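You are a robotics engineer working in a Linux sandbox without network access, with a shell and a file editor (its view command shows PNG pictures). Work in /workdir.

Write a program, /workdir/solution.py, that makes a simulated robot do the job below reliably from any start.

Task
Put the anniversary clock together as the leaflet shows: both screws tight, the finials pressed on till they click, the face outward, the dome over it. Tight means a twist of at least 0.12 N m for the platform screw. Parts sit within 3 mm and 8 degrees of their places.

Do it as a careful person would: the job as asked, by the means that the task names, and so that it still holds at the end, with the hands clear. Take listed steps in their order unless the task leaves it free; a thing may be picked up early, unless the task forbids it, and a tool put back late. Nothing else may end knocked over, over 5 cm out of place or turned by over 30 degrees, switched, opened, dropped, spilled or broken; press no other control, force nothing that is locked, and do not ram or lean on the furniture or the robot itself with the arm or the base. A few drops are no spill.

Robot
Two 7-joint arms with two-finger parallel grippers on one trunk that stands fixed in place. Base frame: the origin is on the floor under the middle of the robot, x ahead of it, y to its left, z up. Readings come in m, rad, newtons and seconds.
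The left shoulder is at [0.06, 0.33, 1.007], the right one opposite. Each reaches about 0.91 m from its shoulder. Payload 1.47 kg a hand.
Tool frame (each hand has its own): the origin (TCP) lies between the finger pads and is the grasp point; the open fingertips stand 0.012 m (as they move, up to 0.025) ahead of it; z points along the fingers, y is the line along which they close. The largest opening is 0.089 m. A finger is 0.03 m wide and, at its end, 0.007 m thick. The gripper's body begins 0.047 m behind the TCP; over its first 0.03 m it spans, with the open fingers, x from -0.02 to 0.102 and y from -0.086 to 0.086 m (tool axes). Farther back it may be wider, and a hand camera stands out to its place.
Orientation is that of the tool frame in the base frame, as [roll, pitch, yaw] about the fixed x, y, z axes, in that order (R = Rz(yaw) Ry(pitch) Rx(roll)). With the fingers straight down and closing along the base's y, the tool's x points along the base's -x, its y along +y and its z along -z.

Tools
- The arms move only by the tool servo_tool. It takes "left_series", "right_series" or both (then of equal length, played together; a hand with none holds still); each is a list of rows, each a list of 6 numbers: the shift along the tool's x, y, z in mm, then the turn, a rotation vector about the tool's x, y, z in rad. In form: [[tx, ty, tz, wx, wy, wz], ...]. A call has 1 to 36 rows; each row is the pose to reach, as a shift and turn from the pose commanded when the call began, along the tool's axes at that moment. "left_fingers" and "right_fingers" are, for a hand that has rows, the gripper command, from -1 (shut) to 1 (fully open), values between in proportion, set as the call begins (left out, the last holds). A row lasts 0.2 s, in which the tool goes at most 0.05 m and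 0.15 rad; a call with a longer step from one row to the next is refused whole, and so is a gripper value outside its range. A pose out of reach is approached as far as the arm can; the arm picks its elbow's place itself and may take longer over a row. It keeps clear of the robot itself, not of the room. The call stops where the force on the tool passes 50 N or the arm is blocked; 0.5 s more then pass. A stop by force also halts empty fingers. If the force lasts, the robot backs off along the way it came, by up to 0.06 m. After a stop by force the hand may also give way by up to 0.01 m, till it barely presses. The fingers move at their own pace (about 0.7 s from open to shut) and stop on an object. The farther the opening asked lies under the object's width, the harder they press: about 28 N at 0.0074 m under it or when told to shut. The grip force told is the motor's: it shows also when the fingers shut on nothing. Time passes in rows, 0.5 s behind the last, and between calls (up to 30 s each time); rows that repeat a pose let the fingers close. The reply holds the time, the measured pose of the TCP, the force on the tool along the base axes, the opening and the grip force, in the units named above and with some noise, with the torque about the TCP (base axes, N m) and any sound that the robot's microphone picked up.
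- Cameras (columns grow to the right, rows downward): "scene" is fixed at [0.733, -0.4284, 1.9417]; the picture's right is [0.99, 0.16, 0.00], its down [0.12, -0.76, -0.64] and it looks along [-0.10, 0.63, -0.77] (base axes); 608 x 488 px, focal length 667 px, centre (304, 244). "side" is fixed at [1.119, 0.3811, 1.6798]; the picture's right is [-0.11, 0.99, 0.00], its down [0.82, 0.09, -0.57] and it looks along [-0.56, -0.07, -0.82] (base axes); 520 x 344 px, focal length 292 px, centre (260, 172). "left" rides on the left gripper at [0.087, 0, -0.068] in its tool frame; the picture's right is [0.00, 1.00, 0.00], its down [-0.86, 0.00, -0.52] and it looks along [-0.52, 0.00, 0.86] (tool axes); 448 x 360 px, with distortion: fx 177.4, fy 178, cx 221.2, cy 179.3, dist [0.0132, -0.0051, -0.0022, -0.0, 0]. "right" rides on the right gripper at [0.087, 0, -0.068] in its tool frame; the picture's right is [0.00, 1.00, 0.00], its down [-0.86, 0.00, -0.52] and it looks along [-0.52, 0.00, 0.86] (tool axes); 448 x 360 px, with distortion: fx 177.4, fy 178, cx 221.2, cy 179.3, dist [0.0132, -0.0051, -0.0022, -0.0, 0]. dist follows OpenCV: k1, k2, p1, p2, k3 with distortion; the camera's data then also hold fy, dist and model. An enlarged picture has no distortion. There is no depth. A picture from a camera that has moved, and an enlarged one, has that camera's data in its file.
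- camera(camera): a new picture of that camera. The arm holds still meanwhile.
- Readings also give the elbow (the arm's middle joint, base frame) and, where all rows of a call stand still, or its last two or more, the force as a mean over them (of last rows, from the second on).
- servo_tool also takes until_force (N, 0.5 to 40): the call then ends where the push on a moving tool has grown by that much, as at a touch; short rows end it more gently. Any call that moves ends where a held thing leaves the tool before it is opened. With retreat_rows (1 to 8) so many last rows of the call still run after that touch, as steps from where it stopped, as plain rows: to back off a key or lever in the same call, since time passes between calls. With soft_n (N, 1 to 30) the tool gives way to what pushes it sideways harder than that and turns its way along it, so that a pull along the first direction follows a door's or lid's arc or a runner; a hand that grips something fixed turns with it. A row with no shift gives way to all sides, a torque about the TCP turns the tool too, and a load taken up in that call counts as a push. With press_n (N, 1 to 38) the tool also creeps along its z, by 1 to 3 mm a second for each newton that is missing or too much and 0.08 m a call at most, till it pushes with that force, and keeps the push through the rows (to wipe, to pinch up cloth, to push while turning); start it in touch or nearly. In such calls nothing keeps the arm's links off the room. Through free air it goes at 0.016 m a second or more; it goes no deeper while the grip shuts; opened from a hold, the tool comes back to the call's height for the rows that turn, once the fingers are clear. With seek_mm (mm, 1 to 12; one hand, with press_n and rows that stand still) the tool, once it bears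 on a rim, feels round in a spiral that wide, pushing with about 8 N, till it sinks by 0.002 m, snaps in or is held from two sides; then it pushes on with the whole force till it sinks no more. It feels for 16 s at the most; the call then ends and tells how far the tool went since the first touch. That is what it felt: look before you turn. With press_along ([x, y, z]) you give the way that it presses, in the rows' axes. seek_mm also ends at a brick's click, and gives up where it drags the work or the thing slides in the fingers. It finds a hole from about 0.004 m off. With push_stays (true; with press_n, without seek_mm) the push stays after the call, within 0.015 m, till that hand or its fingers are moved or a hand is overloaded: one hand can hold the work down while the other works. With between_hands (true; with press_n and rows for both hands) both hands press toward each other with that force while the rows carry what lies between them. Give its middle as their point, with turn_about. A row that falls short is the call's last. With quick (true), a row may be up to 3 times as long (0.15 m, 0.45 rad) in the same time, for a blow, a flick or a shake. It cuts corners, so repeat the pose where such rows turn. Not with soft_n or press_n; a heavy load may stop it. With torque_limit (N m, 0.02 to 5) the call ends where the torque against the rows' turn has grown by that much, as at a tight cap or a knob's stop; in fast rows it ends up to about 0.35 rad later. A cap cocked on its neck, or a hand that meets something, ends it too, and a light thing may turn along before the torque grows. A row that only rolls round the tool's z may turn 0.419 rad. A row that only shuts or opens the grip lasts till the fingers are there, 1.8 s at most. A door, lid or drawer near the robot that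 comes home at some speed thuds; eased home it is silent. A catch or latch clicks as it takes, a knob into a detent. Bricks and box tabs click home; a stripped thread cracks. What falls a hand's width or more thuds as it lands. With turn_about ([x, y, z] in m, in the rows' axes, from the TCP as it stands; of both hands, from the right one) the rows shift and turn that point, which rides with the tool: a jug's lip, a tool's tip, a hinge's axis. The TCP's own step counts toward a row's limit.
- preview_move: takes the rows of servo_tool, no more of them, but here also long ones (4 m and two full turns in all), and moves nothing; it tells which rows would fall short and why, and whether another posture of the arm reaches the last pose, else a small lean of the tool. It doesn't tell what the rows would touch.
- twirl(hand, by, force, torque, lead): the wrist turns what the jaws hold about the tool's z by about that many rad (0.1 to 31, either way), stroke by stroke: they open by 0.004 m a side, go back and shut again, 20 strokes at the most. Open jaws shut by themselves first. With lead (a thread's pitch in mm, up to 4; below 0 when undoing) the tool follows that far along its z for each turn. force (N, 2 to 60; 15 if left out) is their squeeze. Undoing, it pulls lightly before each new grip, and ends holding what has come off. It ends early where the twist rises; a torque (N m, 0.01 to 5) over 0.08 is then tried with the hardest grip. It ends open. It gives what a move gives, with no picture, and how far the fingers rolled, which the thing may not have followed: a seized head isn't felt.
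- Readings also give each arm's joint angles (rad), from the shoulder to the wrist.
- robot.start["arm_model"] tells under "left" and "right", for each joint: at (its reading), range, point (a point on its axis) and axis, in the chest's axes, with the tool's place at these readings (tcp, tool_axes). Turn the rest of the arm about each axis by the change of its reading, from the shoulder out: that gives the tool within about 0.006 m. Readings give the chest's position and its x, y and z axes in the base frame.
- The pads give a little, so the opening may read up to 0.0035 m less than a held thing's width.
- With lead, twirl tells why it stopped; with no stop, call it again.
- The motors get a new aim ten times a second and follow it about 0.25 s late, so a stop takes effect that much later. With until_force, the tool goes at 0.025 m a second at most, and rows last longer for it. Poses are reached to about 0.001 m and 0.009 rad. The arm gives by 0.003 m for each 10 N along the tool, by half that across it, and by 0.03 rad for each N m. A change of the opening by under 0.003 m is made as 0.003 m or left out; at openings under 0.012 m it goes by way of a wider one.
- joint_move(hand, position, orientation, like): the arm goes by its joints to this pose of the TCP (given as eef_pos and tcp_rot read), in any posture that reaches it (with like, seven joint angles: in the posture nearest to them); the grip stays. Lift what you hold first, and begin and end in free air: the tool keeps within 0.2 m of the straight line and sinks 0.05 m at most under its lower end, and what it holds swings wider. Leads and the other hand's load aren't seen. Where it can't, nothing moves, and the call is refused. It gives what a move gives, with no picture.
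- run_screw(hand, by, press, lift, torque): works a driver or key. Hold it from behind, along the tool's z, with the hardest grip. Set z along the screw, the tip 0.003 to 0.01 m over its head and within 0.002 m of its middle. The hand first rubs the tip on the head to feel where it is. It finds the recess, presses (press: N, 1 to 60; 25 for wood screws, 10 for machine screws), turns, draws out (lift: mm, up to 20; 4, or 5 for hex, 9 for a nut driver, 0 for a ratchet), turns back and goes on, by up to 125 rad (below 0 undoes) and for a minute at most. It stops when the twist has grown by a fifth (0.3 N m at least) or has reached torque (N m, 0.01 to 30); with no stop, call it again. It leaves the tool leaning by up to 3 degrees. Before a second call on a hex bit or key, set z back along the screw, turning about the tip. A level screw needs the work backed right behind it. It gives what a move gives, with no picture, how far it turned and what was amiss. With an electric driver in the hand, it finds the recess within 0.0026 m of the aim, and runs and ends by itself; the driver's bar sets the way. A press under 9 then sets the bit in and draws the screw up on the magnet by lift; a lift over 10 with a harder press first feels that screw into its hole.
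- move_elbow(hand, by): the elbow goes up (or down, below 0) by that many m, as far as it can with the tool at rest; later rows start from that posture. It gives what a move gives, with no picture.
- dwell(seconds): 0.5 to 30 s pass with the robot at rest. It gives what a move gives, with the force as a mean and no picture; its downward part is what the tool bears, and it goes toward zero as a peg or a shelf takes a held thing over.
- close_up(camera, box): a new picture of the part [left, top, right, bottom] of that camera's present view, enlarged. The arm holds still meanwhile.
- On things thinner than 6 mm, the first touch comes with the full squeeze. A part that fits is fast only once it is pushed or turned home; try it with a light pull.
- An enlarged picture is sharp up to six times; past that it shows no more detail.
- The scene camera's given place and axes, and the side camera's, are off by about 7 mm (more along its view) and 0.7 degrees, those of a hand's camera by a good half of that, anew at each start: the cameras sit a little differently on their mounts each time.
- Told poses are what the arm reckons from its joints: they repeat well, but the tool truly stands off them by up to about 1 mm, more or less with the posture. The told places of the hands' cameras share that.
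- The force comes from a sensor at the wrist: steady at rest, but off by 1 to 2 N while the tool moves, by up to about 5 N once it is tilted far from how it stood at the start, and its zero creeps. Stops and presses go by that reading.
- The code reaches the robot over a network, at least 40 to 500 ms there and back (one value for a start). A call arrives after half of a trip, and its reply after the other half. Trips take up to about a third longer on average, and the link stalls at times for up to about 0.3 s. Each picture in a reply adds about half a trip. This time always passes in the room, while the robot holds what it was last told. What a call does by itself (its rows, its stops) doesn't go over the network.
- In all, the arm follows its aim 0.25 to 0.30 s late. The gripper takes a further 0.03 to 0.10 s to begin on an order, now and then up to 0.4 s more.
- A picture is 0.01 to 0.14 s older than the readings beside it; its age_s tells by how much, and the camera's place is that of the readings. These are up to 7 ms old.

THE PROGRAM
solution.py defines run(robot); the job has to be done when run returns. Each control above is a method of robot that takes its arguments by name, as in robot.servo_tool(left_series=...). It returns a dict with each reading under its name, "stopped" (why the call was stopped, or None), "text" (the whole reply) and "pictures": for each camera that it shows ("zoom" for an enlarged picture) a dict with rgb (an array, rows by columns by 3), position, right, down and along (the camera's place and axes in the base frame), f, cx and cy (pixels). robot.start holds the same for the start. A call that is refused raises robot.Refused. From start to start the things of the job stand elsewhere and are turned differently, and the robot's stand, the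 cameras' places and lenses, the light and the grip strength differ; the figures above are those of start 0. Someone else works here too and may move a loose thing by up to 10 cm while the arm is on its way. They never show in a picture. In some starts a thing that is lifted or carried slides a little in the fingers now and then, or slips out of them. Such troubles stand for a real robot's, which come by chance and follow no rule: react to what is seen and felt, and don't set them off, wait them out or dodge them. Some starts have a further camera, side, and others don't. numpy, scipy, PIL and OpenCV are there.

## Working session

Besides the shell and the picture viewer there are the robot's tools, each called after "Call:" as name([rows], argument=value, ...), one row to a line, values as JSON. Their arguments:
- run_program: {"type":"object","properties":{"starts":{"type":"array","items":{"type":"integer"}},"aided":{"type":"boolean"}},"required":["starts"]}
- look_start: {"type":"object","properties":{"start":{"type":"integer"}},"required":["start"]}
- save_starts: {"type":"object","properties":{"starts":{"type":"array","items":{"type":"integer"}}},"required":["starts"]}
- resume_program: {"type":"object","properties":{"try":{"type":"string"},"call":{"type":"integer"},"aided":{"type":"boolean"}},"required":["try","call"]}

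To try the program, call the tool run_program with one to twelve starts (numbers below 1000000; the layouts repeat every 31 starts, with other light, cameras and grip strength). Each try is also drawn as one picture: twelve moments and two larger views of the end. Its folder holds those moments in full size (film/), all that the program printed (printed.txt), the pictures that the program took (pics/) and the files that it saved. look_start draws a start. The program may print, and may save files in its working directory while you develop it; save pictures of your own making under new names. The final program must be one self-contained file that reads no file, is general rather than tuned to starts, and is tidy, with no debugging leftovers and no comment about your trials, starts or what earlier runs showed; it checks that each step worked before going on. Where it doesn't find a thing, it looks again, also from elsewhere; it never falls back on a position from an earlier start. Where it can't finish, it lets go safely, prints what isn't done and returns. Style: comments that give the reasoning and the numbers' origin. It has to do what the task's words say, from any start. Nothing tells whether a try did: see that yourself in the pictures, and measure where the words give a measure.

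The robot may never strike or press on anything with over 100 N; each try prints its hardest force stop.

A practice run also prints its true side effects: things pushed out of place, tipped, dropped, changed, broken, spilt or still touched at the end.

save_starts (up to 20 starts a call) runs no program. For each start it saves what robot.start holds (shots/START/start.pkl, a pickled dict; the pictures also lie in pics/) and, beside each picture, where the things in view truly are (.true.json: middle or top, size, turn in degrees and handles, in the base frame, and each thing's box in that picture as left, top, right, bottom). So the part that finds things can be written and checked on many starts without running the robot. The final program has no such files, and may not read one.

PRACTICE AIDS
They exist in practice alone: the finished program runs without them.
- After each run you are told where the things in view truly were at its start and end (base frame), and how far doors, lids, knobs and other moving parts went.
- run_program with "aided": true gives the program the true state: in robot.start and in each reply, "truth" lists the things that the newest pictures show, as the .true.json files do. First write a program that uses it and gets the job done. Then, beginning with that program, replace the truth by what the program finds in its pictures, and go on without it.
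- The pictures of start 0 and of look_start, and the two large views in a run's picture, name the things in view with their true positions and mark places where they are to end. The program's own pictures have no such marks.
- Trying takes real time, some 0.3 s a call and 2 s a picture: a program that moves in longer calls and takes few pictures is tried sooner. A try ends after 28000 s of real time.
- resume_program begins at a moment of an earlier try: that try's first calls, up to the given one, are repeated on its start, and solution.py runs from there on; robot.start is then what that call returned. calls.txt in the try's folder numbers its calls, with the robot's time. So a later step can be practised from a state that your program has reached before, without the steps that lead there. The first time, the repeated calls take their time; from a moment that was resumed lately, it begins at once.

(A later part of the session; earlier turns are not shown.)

```bash
cd /workdir; sed -n 1,420p src/i_job.py
```

```text
# ---------------------------------------------------------------- the job

TIGHT = 0.19    # N m; well over the 0.12 asked for, but short of the 0.3 at which the whole clock turns along


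class Seat:
    """Where a part goes on its host, and how far above that place it meets its socket, pin or rod (mm)."""

    def __init__(self, name, host, place, entry, clear=None):
        self.kind, self.host, self.offset = KINDS[name], host, shift(*np.array(place) * MM)
        self.entry, self.clear = entry * MM, (clear or entry) * MM    # from clear up it can move sideways
        self.release = SHANK * MM - 0.6 * MM if name == "screw" else 0.0    # a screw is let go before it is in
        self.catch = 1.6 * MM if name == "finial" else 0.0    # a finial stays that high till it is pressed home
        self.thing, self.snug, self.tight = None, False, False


def leaflet_steps():
    platform = PLINTH + PILLAR_HEIGHT
    return [Seat("pendulum", "base", (0, 0, PLINTH), 7),
            *[Seat("weight", "pendulum", (x * ARM_PIN, y * ARM_PIN, ARM_TOP), 13.3)
              for x, y in ((1, 1), (-1, -1), (1, -1), (-1, 1))],
            *[Seat("pillar", "base", (s * ROD, 0, PLINTH), ROD_TOP - PLINTH) for s in SIDES],
            Seat("platform", "base", (0, 0, platform), ROD_TOP - platform),
            *[Seat("screw", "base", (s * ROD, 0, platform + PLATFORM_THICK - SHANK), SHANK) for s in SIDES],
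            Seat("movement", "platform", (0, 0, PLATFORM_THICK), 8.3),
            *[Seat("finial", "movement", (s * 17, 2, CASE_TOP), 6.5) for s in SIDES],
            Seat("face", "movement", (0, -13, 3), 18.3),
            Seat("dome", "base", (0, 0, LEDGE), PLINTH - LEDGE, 150)]


def laid_level(thing):
    """The same pose for a round part, spun so that its y axis is level: pads then close level on it too."""
    T = thing.pose
    if thing.kind.round and abs(T[2, 2]) < 0.9995:
        return frame(T[:3, 3], T[:3, 2], UP)
    return T


def grounded(solid, pose):
    """A part's attitude as a rest: with its middle over the origin, and just clear of height zero."""
    return shift(*-apply(pose, solid.middle)[:2], MM - apply(pose, solid.points)[:, 2].min()) @ pose


def topples(pose):
    """Ways to stand a platform that has fallen over on an end or an edge, so that it tips onto its flat underside."""
    along = unit(pose[:3, 0] * [1, 1, 0])
    swings = [0.45 * along] + [by * np.cross(UP, along) for by in (1.85, 2.0, 2.15)]
    for T in (grounded(PLATFORM, turn(*s * by) @ pose) for by in swings for s in SIDES):
        if T[2, 2] > 0.2:    # it falls away from its pins, and is to land in the middle of its spot
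            yield shift(*0.65 * apply(T, PLATFORM.middle)[2] * unit(T[:3, 2] * [1, 1, 0])) @ T, 1 - 2 * T[2, 2]


class Planner(Scout):
    def __init__(self, robot):
        super().__init__(robot)
        self.seats = leaflet_steps()
        self.screws = [seat for seat in self.seats if seat.kind.name == "screw"]
        self.cradle = None    # how the screwdriver lay on its board
        self.detours = 0      # since a part was last fitted; each makes the next one less welcome
        self.home = None      # where the base stood at first

    def host(self, seat):
        return next((other.thing for other in self.seats if other.kind.name == seat.host), self.base)

    def goal(self, seat):
        return self.host(seat).pose @ seat.offset

    def takes(self, arm, thing, grips, skew=0.0):
        """With a skew, the fingers come wider open and turned by that much, and swing the part round as they close."""
        about, poses = shift(*thing.middle), laid_level(thing) @ thing.kind.symmetry
        poses = np.concatenate([about @ turn(z=yaw) @ inv(about) @ poses for yaw in {skew, -skew}])
        spare = OPEN_BY + 1.4 * min(thing.solid.radius, 0.025) * np.sin(skew)
        return Stances(arm, self.room(arm, [thing]), grips, poses, 0.04, spare, 10 * skew)

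    def puts(self, arm, things, seat):
        # From low down the camera sees neither pin nor hole.
        grips = [g for g in seat.kind.grips if not g.point[0] and g.camera_high and (seat.kind.name != "screw" or g.axial)]
        turns = spins(2) if seat.kind.name == "movement" else seat.kind.symmetry
        poses, costs = raised(self.goal(seat), seat.release) @ turns, 0.0
        if seat.kind.name == "movement":
            # It fits either way round; but with its front turned right away, the wrist can't bring the face round to it.
            for face in self.loose(KINDS["face"]):
                away = unit((poses[0, :3, 3] - self.nearer_arm(face.middle).shoulder) * [1, 1, 0])
                costs = np.where(-poses[:, :3, 1] @ away > 0.7, np.inf, 0)
        # A flat view tells little of how far off the place is; a finial's small hole forgives that least.
        costs = costs + np.array([[4 * max(-g.pose[2, 0] - 0.4, 0) + 8 * (seat.kind.name == "finial") * max(-g.pose[2, 0] - 0.1, 0)]
                                  for g in grips])
        return Stances(arm, self.room(arm, things), grips, poses, seat.clear + 0.025, LET_GO_BY, costs)

    def spots(self, thing, arms, away_from):
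        """Free, flat places on the table where these arms work at ease, and their costs."""
        world = self.world
        radius = max(lengths(apply(rest, thing.solid.points)[:, :2]).max() for rest in thing.kind.rests)
        # Clear of the walls, and no nearer to the table's edge than the boards are: a round part may roll.
        grid = np.array(list(itertools.product(np.arange(radius - 0.6, 0.6 - radius, 0.01),
                                               np.arange(radius - 0.13, 0.25, 0.01), [0])))
        places = apply(world.centre, grid)
        places[:, 2] = world.ground(places)
        points = Room(world, [thing]).fine
        room = cKDTree(points[:, :2]).query(places[:, :2])[0] - radius
        tall = cKDTree(points[points[:, 2] > world.table + 0.05, :2]).query(places[:, :2])[0] - radius
        cost = (10 * np.maximum(0.04 - room, 0) + 8 * np.maximum(0.11 - tall, 0) + 5 * np.maximum(-0.06 - grid[:, 1], 0)
                + 10 * np.maximum(np.abs(grid[:, 0]) - 0.4, 0) + 0.5 * lengths(places - thing.middle))
        cost[(room < 0.006) | (world.from_edge(places) < radius + 0.02)] = np.inf
        for arm in arms:
            cost += 12 * np.maximum(lengths((places - arm.shoulder)[:, :2]) - 0.62 - 2 * radius, 0)
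        for other in away_from:    # and off the side from which a hand comes to it
            near = other.middle + np.outer([0, 0.06, 0.12], unit(self.nearer_arm(other.middle).shoulder - other.middle))
            apart = lengths((places[:, None] - near)[..., :2]).min(1)
            cost += 15 * np.maximum(0.06 + 2 * radius + 0.8 * other.solid.radius - apart, 0)
        if away_from:
            cost[lengths((places - thing.middle)[:, :2]) < 0.05] = np.inf
        chosen = []
        for i in np.argsort(cost):
            if len(chosen) < 6 and np.isfinite(cost[i]) and all(norm(places[i] - places[k]) > 0.035 for k in chosen):
                chosen.append(i)
        return places[chosen], cost[chosen]

    @staticmethod
    def handier_rests(thing):
        """The ways to set a part down that are no worse than its present one, and their costs."""
        kind, now = thing.kind, thing.kind.nearest_rest(thing.pose)
        rests = [(rest, 2.5 * k) for k, rest in enumerate(kind.rests[:now + 1])]
        # The fingers are 31 mm wide, so a small part that is turned far over hangs clear of the table and is let go there.
        if kind.name == "weight" and now:
            rests += [(raised(kind.rests[0], height * MM), height / 8) for height in (5, 8)]
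        return rests

    def layings(self, arm, thing, grips, rests, fitter, away_from=(), onward=()):
        """The stances for setting a part down on a free spot, in one of these rests; onward are those at its seats."""
        kind, options = thing.kind, [(thing.pose, np.inf, 0)]
        for place, cost in zip(*self.spots(thing, {arm, fitter}, away_from)):
            to_fitter = unit((fitter.shoulder - place) * [1, 1, 0])
            for (rest, more), yaw, flip in itertools.product(rests, ROUND, spins(2) if kind.round else kind.symmetry):
                pose = shift(*place) @ yaw @ rest @ flip
                # A part that leans or lies is easiest to stand up if its top is toward the shoulder.
                askew = norm(pose[:2, 2]) - pose[:3, 2] @ to_fitter
                unchanged = angle(pose[:3, 2], thing.pose[:3, 2]) < 0.4 and norm(place - thing.middle) < 0.07
                options.append((pose, cost + 4 * unchanged, more + 0.6 * askew))
        (poses, costs, awkward), room = map(np.array, zip(*options)), self.room(arm, [thing])
        # One that is left lying had better be able to go straight on to a seat from there.
        lying, ways = (poses[:, 2, 2] < 0.5) & bool(onward), []
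        alike = kind.symmetry[np.abs(kind.symmetry[:, 1, 1]) > 0.999] if kind.round else kind.symmetry
        for taker, like in itertools.product(self.arms if lying.any() else (), alike):
            seats = [puts for puts in onward if puts.arm is taker]
            takes = Stances(taker, room, seats[0].grips, poses @ like, 0.04, OPEN_BY, np.where(lying, 0, np.inf))
            ways += [(takes, g, takes.grips[g].cost + min(puts.best(g)[0] for puts in seats))
                     for g in np.flatnonzero(np.isfinite(takes.bound + np.min([puts.bound for puts in seats], axis=0)))]
        awkward, costs = awkward + 2 * lying, costs + lying * self.detours
        hoped = np.where(lying, np.min([awkward] + [takes.rough[g] + rest for takes, g, rest in ways], axis=0), awkward)

        @functools.cache
        def let_down(k):
            best = awkward[k]
            for takes, g, rest in ways if lying[k] else ():
                if takes.rough[g, k] + rest < best:
                    best = min(best, takes.cost(g, k, best - rest) + rest)
            return best - hoped[k]

        return Stances(arm, room, grips, poses, 0.03, grips[0].let_go_by, costs + hoped, let_down)

    def staging_plan(self, arm, thing, fitter, away_from=(), onward=()):
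        """Set the part down in a handier rest, or at least at a handier place."""
        kind, plan = thing.kind, Plan()
        if thing.solid is SCREW and thing.pose[2, 2] < -0.9 and not away_from:
            plan = best_plan(thing, self.takes(arm, thing, BY_SHANK))
            plan.passes_to = best_plan(thing, self.layings(self.other(arm), thing, BY_FLANGE, self.handier_rests(thing)[:2], fitter))
            plan.cost += plan.passes_to.cost / 4    # there is no other way, so it need not be handy
            if plan.cost < 6:
                return plan
        puts = self.layings(arm, thing, kind.grips, self.handier_rests(thing), fitter, away_from, onward)
        swings = abs(thing.pose[2, 2]) < 0.99 if kind.round else kind.name != "platform"    # that one is too long
        for skew in (0, 0.3, 0.55):
            if plan.cost > puts.bound.min() + 10 * skew + 2 and (not skew or swings):
                plan = cheapest([plan, best_plan(thing, self.takes(arm, thing, kind.grips, skew), puts)])
        if plan.cost > 12 and thing.solid.radius < 0.06:
            plan = cheapest([plan, self.rough_plan(arm, thing, fitter, away_from)])
        return cheapest([Plan(), plan])

    def rough_plan(self, arm, thing, fitter, away_from):
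        """Get hold of a part anyhow, and bring it into the open."""
        floors, rests = set(self.world.ground(apply(thing.pose, thing.solid.points))), [(grounded(thing.solid, thing.pose), 3)]
        choice = [thing.solid.middle], ROUND, (0, 0.25, 0.5)
        if thing.solid is PLATFORM:
            choice = [thing.solid.middle + [x, 0, 0] for x in (0, -0.036, 0.036)], spins(2), (0, 0.3, 0.55, 0.8, 0.95, 1.1)
            rests += list(topples(thing.pose)) if thing.kind.nearest_rest(thing.pose) else []
        grips = [grip for floor in floors for grip in rough_grips(thing, floor, *choice)]
        if not grips:
            return Plan()
        room, puts = self.room(arm, [thing]), self.layings(arm, thing, grips, rests, fitter, away_from)
        return cheapest(best_plan(thing, Stances(arm, room, grips, thing.pose[None], 0.04, spare, cost), puts)
                        for spare, cost in ((OPEN_BY, 0), (OPEN_BY / 2, 1)))

    def plan(self, arms, things, seats):
        """The next carry. Of like parts the most awkward goes first, while it still has the choice of seats.

        It goes straight to a seat if that is nearly as easy as the seat allows; else it is set down for a better grip.
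        """
        puts = {(arm, seat): self.puts(arm, things, seat) for arm in self.arms for seat in seats}
        ideal, plans = cheapest(best_plan(None, put) for put in puts.values()), []
        for thing in things:
            takes = {arm: self.takes(arm, thing, puts[arm, seats[0]].grips) for arm in arms}
            plan = cheapest(best_plan(thing, takes[arm], puts[arm, seat], seat=seat) for arm in arms for seat in seats)
            if ideal.arm and plan.cost > ideal.cost + 2 + self.detours:
                detour = cheapest(self.staging_plan(arm, thing, ideal.arm, (), list(puts.values())) for arm in arms)
                detour.cost += ideal.cost + 1
                plan = detour if detour.cost + self.detours < plan.cost else plan
            plans.append(plan)
        self.note("plan", seats[0].kind.name, ideal.arm and ideal.arm.name, ideal.cost, max(plans, key=lambda plan: plan.cost if plan.arm else 0))
        return max(plans, key=lambda plan: plan.cost if plan.arm else 0)

    def aside_plan(self, arms, thing, wanted):
        """Out of the way of the wanted part above all, and of the clock and the other loose parts."""
        others = [other for other in self.world.parts if not other.host and other is not thing]
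        return cheapest(self.staging_plan(arm, thing, arm, [wanted] + others) for arm in arms)

    def hindrance(self, thing, planning, cost):
        """A loose neighbour that, put aside, makes a plan much cheaper; alone if possible, else as the first of several."""
        def apart(other):
            return norm((other.middle - thing.middle)[:2]) - 1.8 * other.solid.radius

        parts = self.world.parts
        near = sorted((other for other in parts if not other.host and other not in (self.base, thing)), key=apart)[:3]
        asides = [plan for other in near if apart(other) < 0.2 for plan in [self.aside_plan(self.arms, other, thing)] if plan.arm]
        for moves in [[plan] for plan in asides] + [asides] * (len(asides) > 1):
            self.world.parts = [other for other in parts if all(other is not plan.thing for plan in moves)]
            self.world.parts += [part(plan.thing.kind.name, plan.put) for plan in moves]
            freed = planning(self.arms, [thing]).cost
            self.world.parts = parts
            self.note("without", moves[0].thing.kind.name, len(moves), cost, freed)
            if freed < cost - 3:
                return moves[0].thing
        return None

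    def driver_plan(self, arms, driver):
        """How to take the driver and give it a stroke on each screw that is still to be tightened; with one hand if it can."""
        def strokes(arm, grips):
            return [Strokes(arm, self.room(arm, [driver]), grips, raised(self.goal(seat), 0.006) @ ROUND, 0.026, 0)
                    for seat in self.screws if not seat.tight]

        # With the camera on the handle's side, the handle would hide the blade.
        grips, plans = [g for g in driver.kind.grips if g.camera_high and g.pose[2, 0] < 0], []
        for arm in arms:
            passing = best_plan(driver, self.takes(arm, driver, BY_NECK))
            passing.passes_to = best_plan(driver, *strokes(self.other(arm), FROM_BEHIND))
            passing.cost += passing.passes_to.cost + 1
            plans += [passing, best_plan(driver, self.takes(arm, driver, grips), *strokes(arm, grips))]
        self.note("plan driver", *[(plan.arm and plan.arm.name, round(plan.cost, 1), bool(plan.passes_to)) for plan in plans])
        return cheapest([Plan()] + plans)

    def sweep_plan(self, thing):
        """A straight push with the shut fingers that brings a hemmed-in part into the open: arm, first and last pose."""
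        world, options, (boxes, corners) = self.world, [], hand_shape(0.0)
        points, others = apply(thing.pose, thing.solid.cloud), cKDTree(Room(world, [thing]).fine)
        floor, rooms = world.ground(points).min(), {arm: self.room(arm, [thing]) for arm in self.arms}
        leans = [(0, 0), *itertools.product((0.3, 0.6, 0.8, 1.0), (0, -0.4, 0.4))]
        for way in ROUND[:, :3, 0]:
            # It must stay on its level, not be driven into anything, and have room to roll out.
            passed, across = [points + s * way for s in (0.005, 0.01, 0.02, 0.03, 0.04)], np.cross(UP, way)
            free = [others.query(moved)[0].min() for moved in passed]
            if (np.diff([others.query(points)[0].min()] + free)[:2].min() < -MM or (world.ground(passed) != floor).any()
                    or world.from_edge(thing.middle + 0.15 * way) < 0):
                continue
            behind = thing.middle + ((points - thing.middle) @ way).min() * way
            for arm, spin, (lean, bearing) in itertools.product(self.arms, spins(4), leans):
                out = azimuth(thing.middle - arm.shoulder)
                T = frame(behind, np.sin(lean) * level(out + bearing) - np.cos(lean) * UP, way) @ spin @ shift(z=-fingertip(0))
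                T = raised(T, floor - apply(T, corners)[:, 2].min())
                path = np.array([shift(*s * way + height * UP) @ T for s, height in
                                 [(-0.024, 0.04), (-0.024, 0.02)] + [(s, 0) for s in np.arange(-0.024, 0.033, 0.008)]])
                cost = (arm.strain(path).max() + 2 * lean + abs(bearing) + tightness(min(free[2:]), 0.02, 0.003)
                        + 0.5 * way @ level(out) + world.misgivings(arm, path[:1])[0])
                options += [(cost + abs(aside) / 8 + height / 4, arm, shift(*(aside * across + height * UP) * MM) @ path)
                            for aside in (0, 4, -4, 8, -8) for height in (2, 5) if np.isfinite(cost)]
        best = np.inf, None
        for cost, arm, path in sorted(options, key=lambda option: option[0]):
            if cost < best[0] and box_gaps(points, path[-3], boxes[:1], 1)[0] < -2 * MM and not rooms[arm].pierced(path, boxes).any():
                gap = min(min(*rooms[arm].gap(T, boxes, corners), rooms[arm].forearm_gap(arm, T) - 4 * MM) for T in path)
                if cost + tightness(gap, 4 * MM, MM) < best[0] and rooms[arm].suits(arm, path[0]):
                    best = cost + tightness(gap, 4 * MM, MM), (arm, path[2], path[-1])
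        self.note("sweep", best[0])
        return best[1]

    def drawing_plan(self):
        """Fingers that point down reach a weight's pin up to 0.69 m from the shoulder, and a rod up to 0.70 m.

        A base that stands farther out is slid nearer by its farther rod; it swings a little, which evens the rods out.
        """
        base, arm = self.base, self.nearer_arm(self.base.middle)
        out, room, plans = (base.middle - arm.shoulder) * [1, 1, 0], self.room(arm, [base]), [Plan()]
        now = max(base.pose @ base.kind.symmetry, key=lambda T: T[:3, 0] @ out)
        beyond = max(norm(out) + np.hypot(ARM_PIN, ARM_PIN) * MM - 0.69, norm(out + ROD * MM * now[:3, 0]) - 0.70)
        length = min(beyond + 0.03, 0.043 - norm(base.middle - self.home))    # with its drift, it stays within 5 cm
        for aside in (0, 0.3, -0.3, 0.6, -0.6) if beyond > 0 and length > 0.01 else ():
            then = shift(*-length * level(azimuth(out) + aside)) @ now
            plans.append(best_plan(base, *(Stances(arm, room, base.kind.grips, T[None], 0.04, 0.02) for T in (now, then))))
            plans[-1].cost += 3 * abs(aside) + tightness(room.tree.query(apply(then, DISC.points))[0].min(), 0.04, 0.01)
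        return cheapest(plans)

    def stowing_plan(self, arms, driver):
        grips, home = driver.kind.grips, self.world.boards[1].pose @ self.cradle
        return cheapest(best_plan(driver, self.takes(arm, driver, grips),
                                  Stances(arm, self.room(arm, [driver]), grips, home @ ROUND, 0.03, LET_GO_BY))
                        for arm in arms)


class Fitter(Planner):
    HARD = 7    # a plan's cost from which it has several tight spots

    def take(self, things, planning, clearings=2):
        """Choose a part and a grip, look closely, choose the grip again by what was seen, and pick the part up."""
        if not things:
            raise Trouble("the part is nowhere to be seen")
        first = planning(self.arms, things)
        thing = first.thing or things[0]
        views = self.examine(first.arm or self.nearer_arm(thing.middle), thing)
        if thing.solid is SCREWDRIVER and self.cradle is None:
            self.cradle = inv(self.world.boards[1].pose) @ thing.pose
        plan = planning([first.arm], [thing]) if first.arm else first
        if plan.cost > first.cost + 1 or not plan.arm:
            plan = planning(self.arms, [thing])
        other = clearings and plan.cost > self.HARD and self.hindrance(thing, planning, plan.cost)
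        if other:
            aside = self.take([other], lambda arms, _: self.aside_plan(arms, other, thing), 0)
            self.set_down(aside.arm, aside.put)
            return self.take([thing], planning, clearings - 1)
        if not plan.arm:
            if clearings and thing.solid.radius < 0.05 and self.sweep_out(thing):
                return self.take([thing], planning, clearings - 1)
            raise Trouble(f"no hand can take the {thing.kind.name} as it lay")
        self.pick(plan, views)
        return self.hand_over(plan.arm).plan if plan.passes_to else plan

    def sweep_out(self, thing):
        sweep = self.sweep_plan(thing)
        if sweep:
            arm, first, last = sweep
            self.travel(arm, raised(first, 0.04), raised(first, 0.02), opening=0)
            arm.go(first, last, step=3 * MM, until_force=4)
            self.note("swept", (arm.pose - last)[:3, 3] * 1000)
            self.move(arm, raised(arm.aim, 0.04), step=0.015)
            thing.pose = shift(*0.012 * unit((last - first)[:3, 3])) @ thing.pose    # if it has not rolled off sooner
        return bool(sweep)

    def lay_aside(self, arm):
        """Set a held part down on any free spot: in one of its rests if the arm can, else just as it hangs."""
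        (thing, held), grip = arm.held, arm.plan.grip
        thing.pose = arm.pose @ held
        rests = [(rest, k) for k, rest in enumerate(thing.kind.rests)] + [(grounded(thing.solid, thing.pose), 6)]
        plan = best_plan(thing, self.layings(arm, thing, [Grip(thing.solid, inv(held), grip.point, grip.width, 0)], rests, arm))
        if plan.arm:
            self.set_down(arm, plan.put, look=False)

    def free_hands(self):
        """After a trouble: put down what a hand still holds, and get the fingers up and away from the work."""
        self.world.doubt()
        for remedy in (self.feel_hold, lambda arm: self.put_back(arm, look=False), self.lay_aside, self.lay_aside):
            for arm in self.arms:
                with contextlib.suppress(Exception):    # whatever fails, the next remedy is tried
                    if arm.held:
                        remedy(arm)
        for arm in self.arms:
            with contextlib.suppress(Trouble):
                if not arm.held and (arm.aim[2, 3] < self.world.table + 0.22 or self.other(arm).held):
                    arm.grip(arm.opening + OPEN_BY)
                    arm.go(backed(arm.aim, 0.04), step=0.01, until_force=12)

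    def draw_near(self):
        """Returns whether the base had to be slid; if so, the next survey tells where it has come to."""
        self.home = self.base.middle if self.home is None else self.home
        plan = self.drawing_plan()
        if plan.arm:
            arm, base, hold = plan.arm, self.base, inv(self.base.pose) @ plan.taken @ plan.grip.pose
            self.travel(arm, backed(base.pose @ hold, 0.04), backed(base.pose @ hold, 0.02), opening=plan.grip.width + plan.spare)
            self.measure_host(arm, self.seats[0])
            self.move(arm, base.pose @ hold, step=3 * MM, until_force=4)
            arm.grip(0)
            if abs(arm.opening - plan.grip.width) > 2 * MM:
                raise Stuck("the fingers have missed the base's rod")
            arm.go(shift(*(plan.put - plan.taken)[:3, 3]) @ arm.aim, step=2 * MM, until_force=12)    # it slides under 3 N
            self.note("drawn", plan.cost, self.link.reply["stopped"], (arm.pose - base.pose @ hold)[:3, 3] * 1000, arm.reading("force"))
            base.pose, self.surveyed = shift(*(arm.pose - base.pose @ hold)[:2, 3]) @ base.pose, False
            arm.grip(plan.grip.width + plan.spare)
            self.move(arm, backed(arm.aim, 0.01), backed(arm.aim, 0.04), step=0.015)
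        return bool(plan.arm)

    def bring(self, seats):
        """One carry: to one of these like seats, or to a place for a better grip."""
        kind = seats[0].kind
        if len(self.loose(kind)) < len(seats) and self.search_seats(seats) or kind.name == "pendulum" and self.draw_near():
            return
        if kind.name in ("platform", "movement"):    # these hide the rods once they are in the hand
            self.sight_rods()
        if not any(best_plan(None, self.puts(arm, self.loose(kind), seat)).arm for arm in self.arms for seat in seats):
            raise Trouble(f"no hand reaches the {kind.name}'s place")
        plan = self.take(self.loose(kind), lambda arms, things: self.plan(arms, things, seats))
        if plan.seat:
            self.insert(plan.arm, plan.seat)
            self.detours = 0
        else:
            self.set_down(plan.arm, plan.put)
            self.detours += 1

    def search_seats(self, seats):
        """A part that is missing from the table may have dropped onto its place. Returns whether one sits there well."""
        for seat in seats:
            goal, views = self.goal(seat), []
            thing = part(seat.kind.name, goal)
            for _ in range(2):
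                views.append(self.look(self.nearer_arm(thing.middle), thing.middle, thing.solid.radius + 0.004, views))
            thing.pose, share = self.fit_on_seat(thing, seat, views)
            self.note("on seat", thing, thing.pose, views, share, to_row(inv(goal) @ thing.pose) * 1000)
            if share > 0.62 and all(norm(other.middle - thing.middle) > 0.005 for other in self.loose(seat.kind)):
                self.world.parts.append(thing)
                off = (thing.pose - goal)[:3, 3]
                if (norm(off[:2]) < 1.2 * MM and angle(thing.pose[:3, 2], UP) < 0.1
                        and -MM < off[2] < (SHANK + 0.3 if seat in self.screws else 2) * MM + seat.catch):
                    thing.pose, thing.host, seat.thing = goal, self.host(seat), thing
                    return True
        return False
```

```bash
cd /workdir; sed -n 420,860p src/i_job.py
```

```text
        return False

    def fit_on_seat(self, thing, seat, views):
        """A part may have stuck on its way down, and a short one may hang cocked from the end of its pin."""
        cocks = [np.eye(4)] + [yaw @ turn(y=0.25) @ inv(yaw) for yaw in spins(4) if thing.solid.radius < 0.02]
        guesses = [raised(thing.pose, seat.entry) @ cock @ shift(z=lift - seat.entry)
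                   for lift in np.arange(0, min(seat.entry, 0.012) + 0.003, 0.003) for cock in cocks]
        return max((self.refit(thing, views, FREE, 2 * MM, T) for T in guesses), key=lambda fitted: fitted[1])

    def glimpse(self, arm, point, radius):
        view = self.snap(arm, point, radius)
        view.hidden_by += [(thing.solid, view.tool @ pose) for thing, pose in filter(None, [arm.held])]
        return view

    def measure_host(self, arm, seat):
        """Fit what this seat is on in the held part's own view, so that the camera's errors cancel."""
        base, host = self.base, self.host(seat)
        if host.solid in (BASE, PENDULUM):    # from higher seats the base is hidden
            # Only its rods tell how the round base is turned, and the pillars hide them.
            bare = not any(other.thing for other in self.seats if other.kind.name == "pillar")
            self.follow(arm, base, [0, 0, 0.035], 0.085, [0.002, 0.002, 2e-4, 1e-3, 1e-3, 0.02 if bare else 5e-4])
        if host is not base:
            doubt = [6e-4, 6e-4, 2e-4, 0.003, 0.003, 0.06] if host.solid is PENDULUM else [0.001, 0.001, 2e-4, 0.003, 0.003, 0.02]
            self.follow(arm, host, host.solid.middle * [1, 1, 0.7], host.solid.radius * 0.85, doubt)

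    def follow(self, arm, thing, place, radius, doubt):
        view = self.glimpse(arm, apply(thing.pose, place), radius)
        pose, share = self.refit(thing, [view], belief(doubt), 2.5 * MM)
        self.note("host", thing, pose, [view], share, to_row(inv(thing.pose) @ pose) * 1000)
        if share < 0.27:
            raise Trouble(f"the {thing.kind.name} is not where it was")
        carrier = thing if thing.solid is PENDULUM else self.base    # all else sits on pins, with hardly any play
        self.world.shift_with_load(carrier, pose @ inv(thing.pose) @ carrier.pose)

    def sight_mark(self, arm, seat):
        """By how much a seat's pin, its rod's end or the screw in that is off its believed place; None if it doesn't show."""
        solid, guess = FINIAL_PIN if seat.kind.name == "finial" else SCREW if seat.snug else ROD_END, self.goal(seat)
        view = self.glimpse(arm, apply(guess, solid.middle), 0.015)
        prior = belief([0.002, 0.002, 1e-5, 1e-4, 1e-4, 1e-4])
        pose, share = max((fit(solid, shift(x, y) @ guess, [view], prior, reach=1.5 * MM)
                           for x in (0, -0.002, 0.002) for y in (0, -0.002, 0.002)),
                          key=lambda fitted: fitted[1] - 40 * norm((fitted[0] - guess)[:3, 3]))    # a pin's top mimics its foot
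        # The flatter the view, the more an error in the height passes for one along the line of sight.
        off, sight = (pose - guess)[:3, 3], unit(view.pose[:3, 3] - guess[:3, 3])
        off -= sight * [1, 1, 0] * (off @ sight) / (1 + 14 * sight[2] ** 2)
        self.note("mark", Thing(solid, guess), pose, [view], share, off * 1000, sight[2])
        return off if share > 0.5 else None

    def aim_at(self, arm, seats):
        """Correct the clock's place by a close look at one rod or pin, and its turn too by a look at both rods."""
        offs = [self.sight_mark(arm, seat) for seat in seats]
        if any(off is None for off in offs):
            raise Trouble(f"the {seats[0].kind.name}'s place is not where it was")
        across = (self.goal(seats[-1]) - self.goal(seats[0]))[:3, 3]
        yaw = np.cross(across, offs[-1] - offs[0])[2] / (2 * ROD * MM) ** 2
        self.world.shift_with_load(self.base, shift(*np.mean(offs, axis=0)) @ self.base.pose @ turn(z=yaw))

    def straight_over(self, point):
        """The handiest arm and pose for fingers that point down at a place on the clock, and close across the rods' line."""
        def cost(arm, T):
            return (arm.strain(raised(T, 0.04), 1) + norm(arm.pose[:3, 3] - point)
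                    + 9 * any(arm.posture(raised(T, height)) is None for height in (0.02, 0.06)))

        return min(((arm, frame(point, -UP, s * self.base.pose[:3, 0])) for arm in self.arms for s in SIDES),
                   key=lambda pair: cost(*pair))

    def sight_rods(self):
        """With an empty hand right over the clock, both rods show between the fingers."""
        arm, T = self.straight_over(apply(self.base.pose, [0, 0, ROD_TOP * MM]))
        self.travel(arm, raised(T, 0.04), opening=FULL_OPENING)
        self.measure_host(arm, self.screws[0])
        self.aim_at(arm, self.screws)

    def line_up(self, arm, goal):
        """Come straight down to a pose. The joints stick by up to 0.7 mm, but hardly sideways after such a move."""
        thing, pose = arm.held
        ends = apply(pose, [(s * ROD * MM * (thing.solid is PLATFORM), 0, 0) for s in SIDES])
        for patience in (0.25, 0.3, 0.35, 0.45, 0.6):
            self.move(arm, raised(goal, 0.008), goal, step=0.008)
            off = apply(arm.pose, ends) - apply(goal, ends)
            self.note("line up", off[0] * 1000)
            if lengths(off[:, :2]).max() < patience * MM:
                break

    def insert(self, arm, seat):
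        thing, name, spin = arm.held[0], seat.kind.name, inv(raised(self.goal(seat), seat.release)) @ arm.plan.put

        def tool(height):
            return shift(*nudge[:2], height) @ self.goal(seat) @ spin @ inv(arm.held[1])

        nudge = np.zeros(3)
        self.travel(arm, tool(seat.clear + 0.025), tool(seat.clear + 0.012))
        self.link.sounds = ""
        if name == "dome":    # lower down, it hides the base
            self.in_hand(arm)
            self.measure_host(arm, seat)
            self.line_up(arm, tool(seat.clear + 0.003))
            self.move(arm, tool(seat.entry + 0.012), step=5 * MM, until_force=5)
        # Holes and pins have about 0.6 mm of play; after two misses, places that far aside are tried all round.
        for nudge in [nudge, nudge] + [0.7 * MM * level(k * np.pi / 3) for k in (0, 3, 1, 4, 2, 5)]:
            self.in_hand(arm)
            if name != "dome":
                self.measure_host(arm, seat)
            if name in ("screw", "finial"):
                self.aim_at(arm, [seat])
            self.line_up(arm, tool(seat.entry + 0.003))
            self.feel_hold(arm)
            if (self.stand if name == "screw" else self.lower)(arm, seat, tool):
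                break
            self.move(arm, raised(arm.aim, seat.entry + 0.012 - self.short_by(arm, tool)), step=0.008)
        else:
            self.move(arm, tool(seat.clear + 0.025), step=0.015)
            raise Trouble(f"the {name} does not go onto its place")
        self.let_go(arm)
        if name == "dome":
            self.centre_dome(arm, self.goal(seat) @ spin)
        thing.pose, thing.host, seat.thing = self.goal(seat) @ spin, self.host(seat), thing
        seat.snug = name == "finial" and self.link.clicked
        if name not in ("screw", "dome"):
            self.confirm(arm, seat)

    def centre_dome(self, arm, goal):
        """The dome has 3.8 mm of play round the plinth. Once it stands, its knob shows well how far it is off."""
        for patience in (1.2, 1.5, 2.0, 2.5):
            view = self.snap(arm, apply(goal, KNOB.middle), 0.025)
            pose, share = fit(KNOB, goal, [view], belief([0.003, 0.003, 2e-4, 1e-4, 1e-4, 1e-3]), reach=4 * MM)
            self.note("knob", Thing(KNOB, goal), pose, [view], share, (pose - goal)[:3, 3] * 1000)
            if share < 0.4:
                break
            if norm((pose - goal)[:2, 3]) < patience * MM:
                return
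            self.move(arm, backed(pose @ arm.plan.grip.pose, 0.012), step=0.008)
            self.grasp(arm.plan, pose)
            self.line_up(arm, raised(goal @ inv(arm.held[1]), 0.003))
            arm.go(raised(goal @ inv(arm.held[1]), -0.003), step=MM, until_force=4)
            self.let_go(arm)
        raise Trouble("the dome does not stand in its place")

    @staticmethod
    def short_by(arm, tool):
        return arm.pose[2, 3] - tool(0)[2, 3]

    def lower(self, arm, seat, tool, may_correct=True):
        """Down onto the seat: gently, then firmly enough for a chamfer to guide the part, then feeling round.

        A part that is well on its pin or in its socket counts as put on: let go, it finds its own way down,
        while lifting it again would pull out what it is stuck on.
        """
        well_on, touched, unloaded = max(seat.entry - 0.004, 1.5 * MM) + seat.catch, False, arm.reading("force")[2]
        for force in (4, 9):
            poses = [arm.aim]
            for height, step in ((seat.entry - 0.004, 1.2 * MM), (0.002, 5 * MM), (-0.004 - 0.0003 * force, MM)):
                if height < self.short_by(arm, tool) - MM:
                    poses += between(poses[-1], tool(height), step)
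            touched = bool(arm.play(poses[1:], until_force=force)) or touched
            self.note("lowered", touched, (arm.pose[:3, 3] - tool(0)[:3, 3]) * 1000, arm.reading("force"))
            # After a touch the arm gives way a little, so a seated part reads up to 1.5 mm high.
            if self.short_by(arm, tool) < min(well_on, 2.2 * MM + seat.catch):
                return touched
            if seat.kind.name == "platform":    # a firm push on one end would only tilt it between the pads
                return self.swirl(arm, seat, tool, unloaded)
        if seat.kind.name == "finial" and may_correct:
            # A pin that is met too soon stands higher than believed, and so nearer along the camera's line of sight.
            sight = (raised(arm.pose, 0.012) @ CAMERA_MOUNT - self.goal(seat))[:3, 3]
            error = shift(*sight / sight[2] * np.clip(self.short_by(arm, tool) - seat.entry + 0.3 * MM, 0, 3 * MM))
            if norm(error[:2, 3]) > 0.9 * MM:
                self.note("met too soon", error[:3, 3] * 1000)
                self.line_up(arm, error @ tool(seat.entry + 0.003))
                return self.lower(arm, seat, lambda height: error @ tool(height), False)
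        if self.short_by(arm, tool) > well_on:
            arm.press([arm.aim] * 2, 8, seek_mm=2)
            self.note("sought", self.link.reply["stopped"], (arm.pose[:3, 3] - tool(0)[:3, 3]) * 1000, arm.reading("force"))
        # Farther aside than the seek goes, or well past its catch without a click, it has slid down beside its pin.
        lowest = seat.catch - 2 * MM if seat.catch and not self.link.clicked else -np.inf
        return lowest < self.short_by(arm, tool) < well_on and norm((arm.pose - tool(0))[:2, 3]) < 3 * MM

    def swirl(self, arm, seat, tool, unloaded):
        """The platform has to meet both rods at once. Under a light push it is led round and turned to and fro."""
        seated = max(seat.entry / 2, self.short_by(arm, tool) - 0.85 * seat.entry)
        for radius in (0.6, 1.0, 1.4, 1.0):
            middle = raised(tool(0) @ arm.held[1], self.short_by(arm, tool))
            poses = [shift(*radius * MM * level(way)) @ middle @ turn(z=0.014 * radius * np.sin(2.5 * way)) @ inv(arm.held[1])
                     for way in np.linspace(0, 4 * np.pi, 24)]
            arm.press(poses, unloaded + 3)
            self.note("swirled", radius, (arm.pose[:3, 3] - tool(0)[:3, 3]) * 1000, arm.reading("force"), unloaded)
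            if self.short_by(arm, tool) < seated:
                return True
        return False

    def press_home(self, seat):
        """Press on the finial's point with the end of a finger, harder and harder, till it clicks."""
        point = np.array([0, 0, FINIAL.high[2]])
        grips = [Grip(FINIAL, shift(*point) @ turn(y=np.pi + lean) @ shift(0, s * FINGER_END, -fingertip(0)), point, 0,
                      8 * abs(lean)) for lean in (0, 0.1, -0.1, 0.2, -0.2) for s in SIDES]
        plan = cheapest(best_plan(None, Stances(arm, self.room(arm, [seat.thing]), grips, self.goal(seat) @ ROUND, 0.012, 0))
                        for arm in self.arms)
        if not plan.arm:
            raise Trouble("no hand reaches the finial")
        arm, spin = plan.arm, inv(self.goal(seat)) @ plan.put

        def tool(height):
            return raised(self.goal(seat) @ spin @ plan.grip.pose, height)

        self.travel(arm, tool(0.02), tool(0.012), opening=0)
        self.measure_host(arm, seat)
        self.move(arm, tool(0.012), tool(0.008), step=0.004)
        self.link.sounds = ""
        arm.go(tool(-0.003), step=MM, until_force=2)
        self.note("touched", plan.cost, (arm.pose[:3, 3] - tool(0)[:3, 3]) * 1000, arm.reading("force"), arm.opening)
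        # Under load the arm gives sideways too, which would cock the finial on its pin; so each step steers back.
        end, pushed = apply(inv(plan.grip.pose), point), np.zeros(3)
        first = apply(arm.pose, end)
        for k in range(1, 30):
            drift = apply(arm.pose, end) - first
            if self.link.clicked or arm.reading("force")[2] > 43 or norm(drift) > 4 * MM:
                break
            step = np.r_[pushed[:2] / (k + 1) - drift[:2], -0.7 * MM]
            arm.nudge(step)
            pushed += step
            self.note("pressed", pushed * 1000, (apply(arm.pose, end) - first) * 1000, arm.reading("force"))
        arm.nudge(0.002 * UP - pushed)
        self.move(arm, raised(arm.aim, 0.025), step=0.008)
        seat.snug = self.link.clicked
        self.confirm(arm, seat)

    def confirm(self, arm, seat):
        """See that the part has come to sit in its place; if not, it counts as loose again."""
        thing, views = seat.thing, []
        for prior in (belief([0.001, 0.001, 0.001, 0.02, 0.02, 0.03]), FREE, FREE):
            views.append(self.look(arm, thing.middle, thing.solid.radius, views) if views
                         else self.snap(arm, thing.middle, thing.solid.radius + 0.008))
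            pose, share = self.refit(thing, views, prior, 2 * MM)
            off = norm(apply(pose, thing.solid.middle) - thing.middle - seat.catch * (not seat.snug) * UP)
            tilt = angle(pose[:3, 2], thing.pose[:3, 2])
            self.note("confirm", thing, pose, views[-1:], share, to_row(inv(thing.pose) @ pose) * 1000)
            if share > 0.4 and off < 2.2 * MM and (tilt < 0.06 or thing.solid is WEIGHT) and (
                    thing.solid is not PLATFORM or all(self.sight_mark(arm, screw) is not None for screw in self.screws)):
                return
        thing.pose, share = self.fit_on_seat(thing, seat, views)
        self.note("over seat", thing, thing.pose, views, share, (thing.pose - self.goal(seat))[:3, 3] * 1000)
        thing.host = seat.thing = None
        if share < 0.5:
            raise Trouble(f"the {seat.kind.name} has not stayed in its place")

    # ------------------------------------------------------------ the screws

    def stand(self, arm, seat, tool):
        """Stand the screw in the mouth of its rod; it goes in by a millimetre or so, and must then be turned."""
        touched = arm.go(tool(-0.001), step=0.8 * MM, until_force=3)
        self.note("stood", bool(touched), (arm.pose[:3, 3] - tool(0)[:3, 3]) * 1000, arm.reading("force"))
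        return touched and self.short_by(arm, tool) < SHANK * MM + 1.2 * MM

    def run_down(self, seat):
        """Turn the screw with the fingertips till its flange meets the platform."""
        arm, T = self.straight_over(apply(self.goal(seat), [0, 0, SHANK * MM]))

        def tool(height, opening):
            return raised(T, height + fingertip(opening))

        # The head's straight flank is only 2 mm high, so the tips first feel for the platform beside it.
        self.travel(arm, tool(0.03, 0.018), tool(0.012, 0.018), opening=0.018)
        self.move(arm, tool(0.004, 0.018), step=0.004)
        arm.go(tool(-0.003, 0.018), step=0.8 * MM, until_force=2)
        floor = (arm.pose[:3, 3] - tool(0, arm.opening)[:3, 3])[2]
        self.note("platform at", bool(self.link.reply["stopped"]), floor * 1000, arm.opening, arm.reading("force"))
        self.move(arm, tool(floor + 0.01, 0.009), tool(floor + 0.0034, 0.009), step=0.004)
        arm.grip(0)
        self.note("head", arm.opening, (arm.pose[:3, 3] - tool(floor, arm.opening)[:3, 3]) * 1000, arm.reading("force"))
        if abs(arm.opening - 0.009) > 1.5 * MM:
            seat.thing.host = seat.thing = None
            raise Trouble("the screw does not stand in its hole")
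        # Tips that are too low ride up on the flange, but too high ones slip over the head; so each turn starts low.
        for turns, height in enumerate(np.maximum(2.9 - 0.8 * np.arange(8), 0.2) * MM):
            arm.grip(0.015)
            self.move(arm, shift(*(tool(floor + height, 0.009) - arm.aim)[:3, 3]) @ arm.aim)
            why = arm.use("twirl", hand=arm.name, by=2 * np.pi, lead=0.8, force=20, torque=0.05)
            self.note("twirled", why, arm.opening, (arm.pose[:3, 3] - tool(floor, 0.009)[:3, 3]) * 1000, arm.twist(arm.pose))
            seat.snug = "twist" in (why or "") and turns > 1    # it takes about four; an early stop is only a snag
            if seat.snug:
                break
        arm.grip(0.018)
        self.move(arm, raised(arm.aim, 0.01), raised(arm.aim, 0.04), step=0.015)

    def tighten(self):
        plan = self.take(self.loose(KINDS["screwdriver"]), lambda arms, things: self.driver_plan(arms, things[0]))
        loose = [seat for seat in self.screws if not seat.tight]
        for seat, start in zip(loose, plan.poses[-len(loose):]):
            self.drive(plan.arm, seat, start)
        self.put_back(plan.arm)

    def stowed(self):
        home = self.world.boards[1].pose @ self.cradle
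        return any(norm(driver.middle - apply(home, driver.solid.middle)) < 0.015
                   and angle(driver.pose[:3, 2], home[:3, 2]) < 0.25 for driver in self.loose(KINDS["screwdriver"]))

    def stow(self):
        plan = self.take(self.loose(KINDS["screwdriver"]), lambda arms, things: self.stowing_plan(arms, things[0]))
        self.set_down(plan.arm, plan.put)

    @staticmethod
    def load_on_tip(arm):
        """Force and torque at the driver's tip in the tool's axes, in which the sensor's bias stays the same."""
        force, torque = (arm.reading(key) @ arm.pose[:3, :3] for key in ("force", "ft_torque"))
        return np.r_[force, torque - np.cross(arm.held[1][:3, 3], force)]

    def feel_length(self, arm, seat, tool):
        """One camera doesn't tell how far the tip stands out; a touch on the platform beside the screw does."""
        beside = shift(*0.35 * (self.base.pose - self.goal(seat))[:2, 3]) @ tool((SHANK * MM - SCREW.high[2]))
        self.move(arm, raised(beside, 0.016), raised(beside, 0.007), step=0.008)
        unloaded = arm.reading("force")[2]
        if not arm.go(raised(beside, -0.007), step=MM, until_force=2):
            raise Trouble("the driver's tip does not meet the platform")
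        arm.press([arm.aim] * 6, unloaded + 3)
        longer = (arm.pose - beside)[2, 3]
        self.note("length", longer * 1000, arm.reading("force"), unloaded)
        arm.held = arm.held[0], arm.held[1] @ shift(z=-longer)
        self.move(arm, raised(arm.aim, 0.016), step=0.006)

    def drive(self, arm, seat, start):
        spin = inv(raised(self.goal(seat), 0.006)) @ start

        def tool(height):
            return raised(self.goal(seat) @ spin @ inv(arm.held[1]), SCREW.high[2] + height)

        self.travel(arm, tool(0.03), tool(0.012))
        self.sight_blade(arm)
        self.measure_host(arm, seat)
        self.feel_length(arm, seat, tool)
        for strokes in range(10):    # one will do, unless the fingers have left the screw a turn or two short
            if strokes:    # the last one may have dragged the clock a little
                self.move(arm, tool(0.012))
                self.measure_host(arm, seat)
            for _ in range(2):
                self.move(arm, tool(0.012))
                self.sight_blade(arm)
            self.aim_at(arm, [seat])
            self.line_up(arm, tool(0.003))
            self.link.call("dwell", seconds=1)
            zero = self.load_on_tip(arm)
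            arm.go(tool(-0.006), step=MM, until_force=3)
            seat.tight = self.stroke(arm, apply(self.goal(seat), [0, 0, SCREW.high[2]]), zero)
            self.move(arm, raised(arm.aim, 0.006), raised(arm.aim, 0.016), step=0.004)
            if seat.tight:
                return
        raise Trouble("the screw does not get tight")

    def stroke(self, arm, head, zero):
        """Press the tip on the head and turn. Within a quarter turn its wings drop in; then the twist must rise."""
        tip, axis = arm.held[1][:3, 3], arm.held[1][:3, 2]
        unloaded, steps, twist, turned = (arm.pose[:3, :3] @ zero[:3])[2], [], 0.0, 0.0

        def bear(press, step=0.0, aside=0.0):
            """Under load the arm gives sideways, which would swing the driver between the pads; so each step steers back."""
            steps.append(aside - 0.8 * (apply(arm.pose, tip) - head) * [1, 1, 0])
            row = np.r_[steps[-1] @ arm.pose[:3, :3] / MM, -step * axis]
            arm.use("servo_tool", **{f"{arm.name}_series": [(row * k / 3).tolist() for k in (1, 2, 3)]},
                    press_n=max(unloaded + press, 1), press_along=(-axis).tolist(), turn_about=tip.tolist(), push_stays=True)
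            self.note("stroke", (apply(arm.pose, tip) - head) * 1000, self.load_on_tip(arm)[:3] - zero[:3], (self.load_on_tip(arm) - zero)[3:] @ axis)

        def on_head():
            off = apply(arm.pose, tip) - head
            return norm(off[:2]) < 3.5 * MM and off[2] > -6 * MM

        for press in (3, 6, 9):
            if on_head():
                bear(press)
        while twist < TIGHT and on_head() and turned < (Strokes.STEPS - 0.5) * 2 * np.pi / len(ROUND):
            step = 0.13 if twist < 0.12 else 0.07
            bear(9, step)
            twist, turned = (self.load_on_tip(arm) - zero)[3:] @ axis, turned + step
        # The steering is undone along with the load, or the tip would drag the clock aside as it comes out.
        tight, steered = twist >= TIGHT and on_head(), sum(steps)
        for press in (6, 3, 1):
            bear(press, aside=-steered / 4)
        return tight


class Job(Fitter):
    TRIES = 9    # for each step; a part may need three carries even when nothing goes wrong

    def undone(self):
        """What is still to do, in the leaflet's order: (words, action)."""
        for name, like in itertools.groupby(self.seats, lambda seat: seat.kind.name):
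            like = list(like)
            free = [seat for seat in like if not seat.thing]
            for number, seat in enumerate(like, 1):
                if seat.thing and not seat.snug and name == "screw":
                    yield f"run down screw {number}", functools.partial(self.run_down, seat)
                if seat.thing and not seat.snug and name == "finial":
                    yield f"press finial {number} home", functools.partial(self.press_home, seat)
            if free:
                yield f"fit the {name} ({len(free)} to go)", functools.partial(self.bring, free)
            if name == "screw" and not all(screw.tight for screw in self.screws):
                yield "tighten the screws", self.tighten
        if self.cradle is not None and not self.stowed():
            yield "put the screwdriver back", self.stow

    def work(self):
        """After any trouble the hands are freed and the table is surveyed anew; if it goes on, from other sides."""
        tries, troubles = collections.Counter(), 0
        for words, action in iter(lambda: next(self.undone(), None), None):
            tries[words] += 1
            if tries[words] > self.TRIES:
                return
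            self.note("step", words)
            self.latest = None
            try:
                if not self.world:
                    self.glance()
                if any(arm.held for arm in self.arms):
                    raise Trouble("a hand is not free")
                if not self.surveyed:
                    self.survey(afresh=troubles > 1)
                    self.surveyed = True
                action()
                troubles = 0
            except Exception as trouble:    # a picture that shows too little can also leave a fit with nothing to go on
                print(f"While trying to {words}: {trouble}.")
                troubles, self.surveyed = troubles + 1, False
                if (isinstance(trouble, Stuck) or troubles > 1) and self.latest:
                    self.world.snags.append(self.latest)
                if self.world:
                    self.free_hands()

    def finish(self):
        if self.world:
            self.free_hands()
            for arm in self.arms:
                with contextlib.suppress(Trouble):
                    self.park(arm)
        left = [words for words, _ in self.undone()]
        print("Not done: " + "; ".join(left) + "." if left else "The clock is put together.")


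def run(robot):
    job = Job(robot)
    job.work()
    job.finish()
```

```bash
cd /workdir; cat /tmp/d2.py; cat /tmp/s1.py; cat dev/ed.py; cat dev/lg3.sh; cat dev/off.py
```

```text
__name__='x'; exec(open('/workdir/dev/t8.py').read())
def draw_near(j):
    p=j.drawing_plan()
    if p.arm:
        print(' DRAW %.1f'%p.cost,((p.put-p.taken)[:2,3]*1000).round(),'lean %.0f'%tilt(p.grip.pose),p.grip.point,end=''); G=p.taken@p.grip.pose; j.travel(p.arm,backed(G,.04),G,p.put@p.grip.pose,backed(p.put@p.grip.pose,.04),opening=.028); j.leeway-=norm((p.put-p.taken)[:2,3]); j.world.shift_with_load(j.base,p.put)
P.draw_near=draw_near
for r in sys.argv[1:]:
    s=int(r.split('start')[1]); f=sorted(glob.glob('/workdir/runs/%s/n*_examine_pendulum0.pkl'%r))[0]
    j=offline(f,1,P); t0=time.time(); print(r,end=':'); sim(j); print('  %.0fs'%(time.time()-t0),flush=True)
__name__='x'; exec(open('/workdir/dev/off.py').read()); VERBOSE=0
Q=pk('/workdir/runs/065_start66/q.pkl')
for q in Q:
    if 601<=q[0]<=605: print(q[0],q[1],np.round(q[5][0],3))
def cut(run,n,p,h=.04):
    fs=sorted(glob.glob('/workdir/runs/%s/n%04d_pan*.pkl'%(run,n))); j=offline(fs[0],1); vs=[saved_view(j,f) for f in fs]
    s=Search(j.world,vs,p,h,.5*MM); row=[]
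    for v,o,red in zip(vs,s.open,s.red):
        im=np.dstack([s.chart.lay(v,np.float32(v.rgb[...,c])) for c in (2,1,0)])*(.5+.5*o[...,None]); row.append(np.vstack([im,np.dstack([np.clip(128+red*3000,0,255)]*3)]))
    s=Search(j.world,vs,j.world.centre[:3,3],.6,1.5*MM); s.keep_to(j.world.top,*j.world.scenery)
    for t in j.world.things:
        if t.solid is not SCREW or t.host: s.explain(t)
    P=np.array([*p[:2],.744]); print(run,n,'edge %.3f'%j.world.from_edge(P),'agree %.2f alone %.2f'%(s.agreement(P[None,None])[0,0],s.stands_alone(P)),[(q[:2]*1000).round() for q in s.sites()][:12])
    return np.hstack(row[:6])
Q=[q for q in Q if q[0]==603][0]
cv2.imwrite('/tmp/a.png',np.uint8(np.vstack([cut('065_start69',793,[.567,.024,0]),cut('065_start69',1318,[.567,.024,0]),cut('065_start66',882,Q[5][0],.04)])))
import re
def sub(f,a,b,n=1):
    f=f if f.endswith('.py') else f+'.py'
    s=open('/workdir/src/'+f).read(); assert s.count(a)>=1,(f,a); assert n==0 or s.count(a)==n,(f,a,s.count(a)); open('/workdir/src/'+f,'w').write(s.replace(a,b))
#!/bin/bash
# lg3.sh RUN from to [skip]
awk -v a=$2 -v b=$3 '{ if (match($0,/^ *#[0-9]+/)) {s=substr($0,RSTART,RLENGTH); gsub(/[ #]/,"",s); n=s+0} if (n>=a && n<=b) print }' /workdir/runs/$1/log.txt | grep -v " jm \|^      \|base turn\|step fit\|without\|line up\|twirl {${4:+\|$4}" | sed 's/  */ /g; s/\[.work., //; s/ t=[0-9]*//' | awk '/ plan /{p=$0; next} {if(p!=""){print p; p=""} print}' | cut -c1-${W:-120}
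OFFLINE=1
exec(open('/workdir/dev/tools.py').read()); load(); exec(open('/workdir/dev/dbg.py').read().replace('def overlay','def overlay2').replace('overlay(v','overlay2(v'))
class FakeRobot:
    """goes wherever it is told; no contacts"""
    Refused=RuntimeError
    def __init__(s,start=1,reply=None):
        s.start=pk('/workdir/shots/%d/start.pkl'%start); s.start.update(reply or {}); s.n=0; s.r={k:v for k,v in s.start.items() if k!='pictures'}; s.r['stopped']=None; s.rows=0
    def pose(s,h):
        T=shift(*s.r[h+'_eef_pos']); T[:3,:3]=Rotation.from_euler('xyz',s.r[h+'_tcp_rot']).as_matrix(); return T
    def servo_tool(s,**a):
        s.n+=1; s.r=dict(s.r)
        for h in HANDS:
            if h+'_series' in a:
                rows=np.array(a[h+'_series']); assert 1<=len(rows)<=36; s.rows+=len(rows); P=[np.eye(4)]+[from_row(r*[MM,MM,MM,1,1,1]) for r in rows]
                for A,B in zip(P,P[1:]): d=to_row(inv(A)@B); assert norm(d[:3])<.05 and norm(d[3:])<.15,d
                T=s.pose(h)@P[-1]; s.r[h+'_eef_pos']=T[:3,3]; s.r[h+'_tcp_rot']=Rotation.from_matrix(T[:3,:3]).as_euler('xyz')
                arm=s.arms[HANDS.index(h)]; q=np.array(s.r[h+'_joint angles']); T0=T@inv(P[-1])
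                for X in P[1:]:
                    q=arm.solve(T0@X,q); assert q is not None,'row out of reach'
                s.r[h+'_joint angles']=q; s.r[h+'_elbow']=arm.chain(q)[1][3]
                if h+'_fingers' in a: s.r[h+'_gripper_width']=.0445*(1+a[h+'_fingers'])
        return s.r
    def joint_move(s,hand,position,orientation,like):
        s.n+=1; s.r=dict(s.r); s.r.update({hand+'_eef_pos':position,hand+'_tcp_rot':orientation,hand+'_joint angles':like,hand+'_elbow':s.arms[HANDS.index(hand)].chain(np.array(like))[1][3]}); return s.r
def offline(f=None,start=1,cls=None):
    s=None
    if f: s=pk(glob.glob(f)[0]) if isinstance(f,str) else f; s=s.get('world',s)
    j=(cls or Dev)(FakeRobot(start,s and s['reply']))
    j.robot.arms=j.arms
    if s: j.restore(s); j.restored=False
    return j
def saved_view(j,f):
    d=pk(f); v=loadview(f,j.arms[HANDS.index(d['arm'])].eye); v.hidden_by=[(fingers(d['w']),v.tool)]; return v
```

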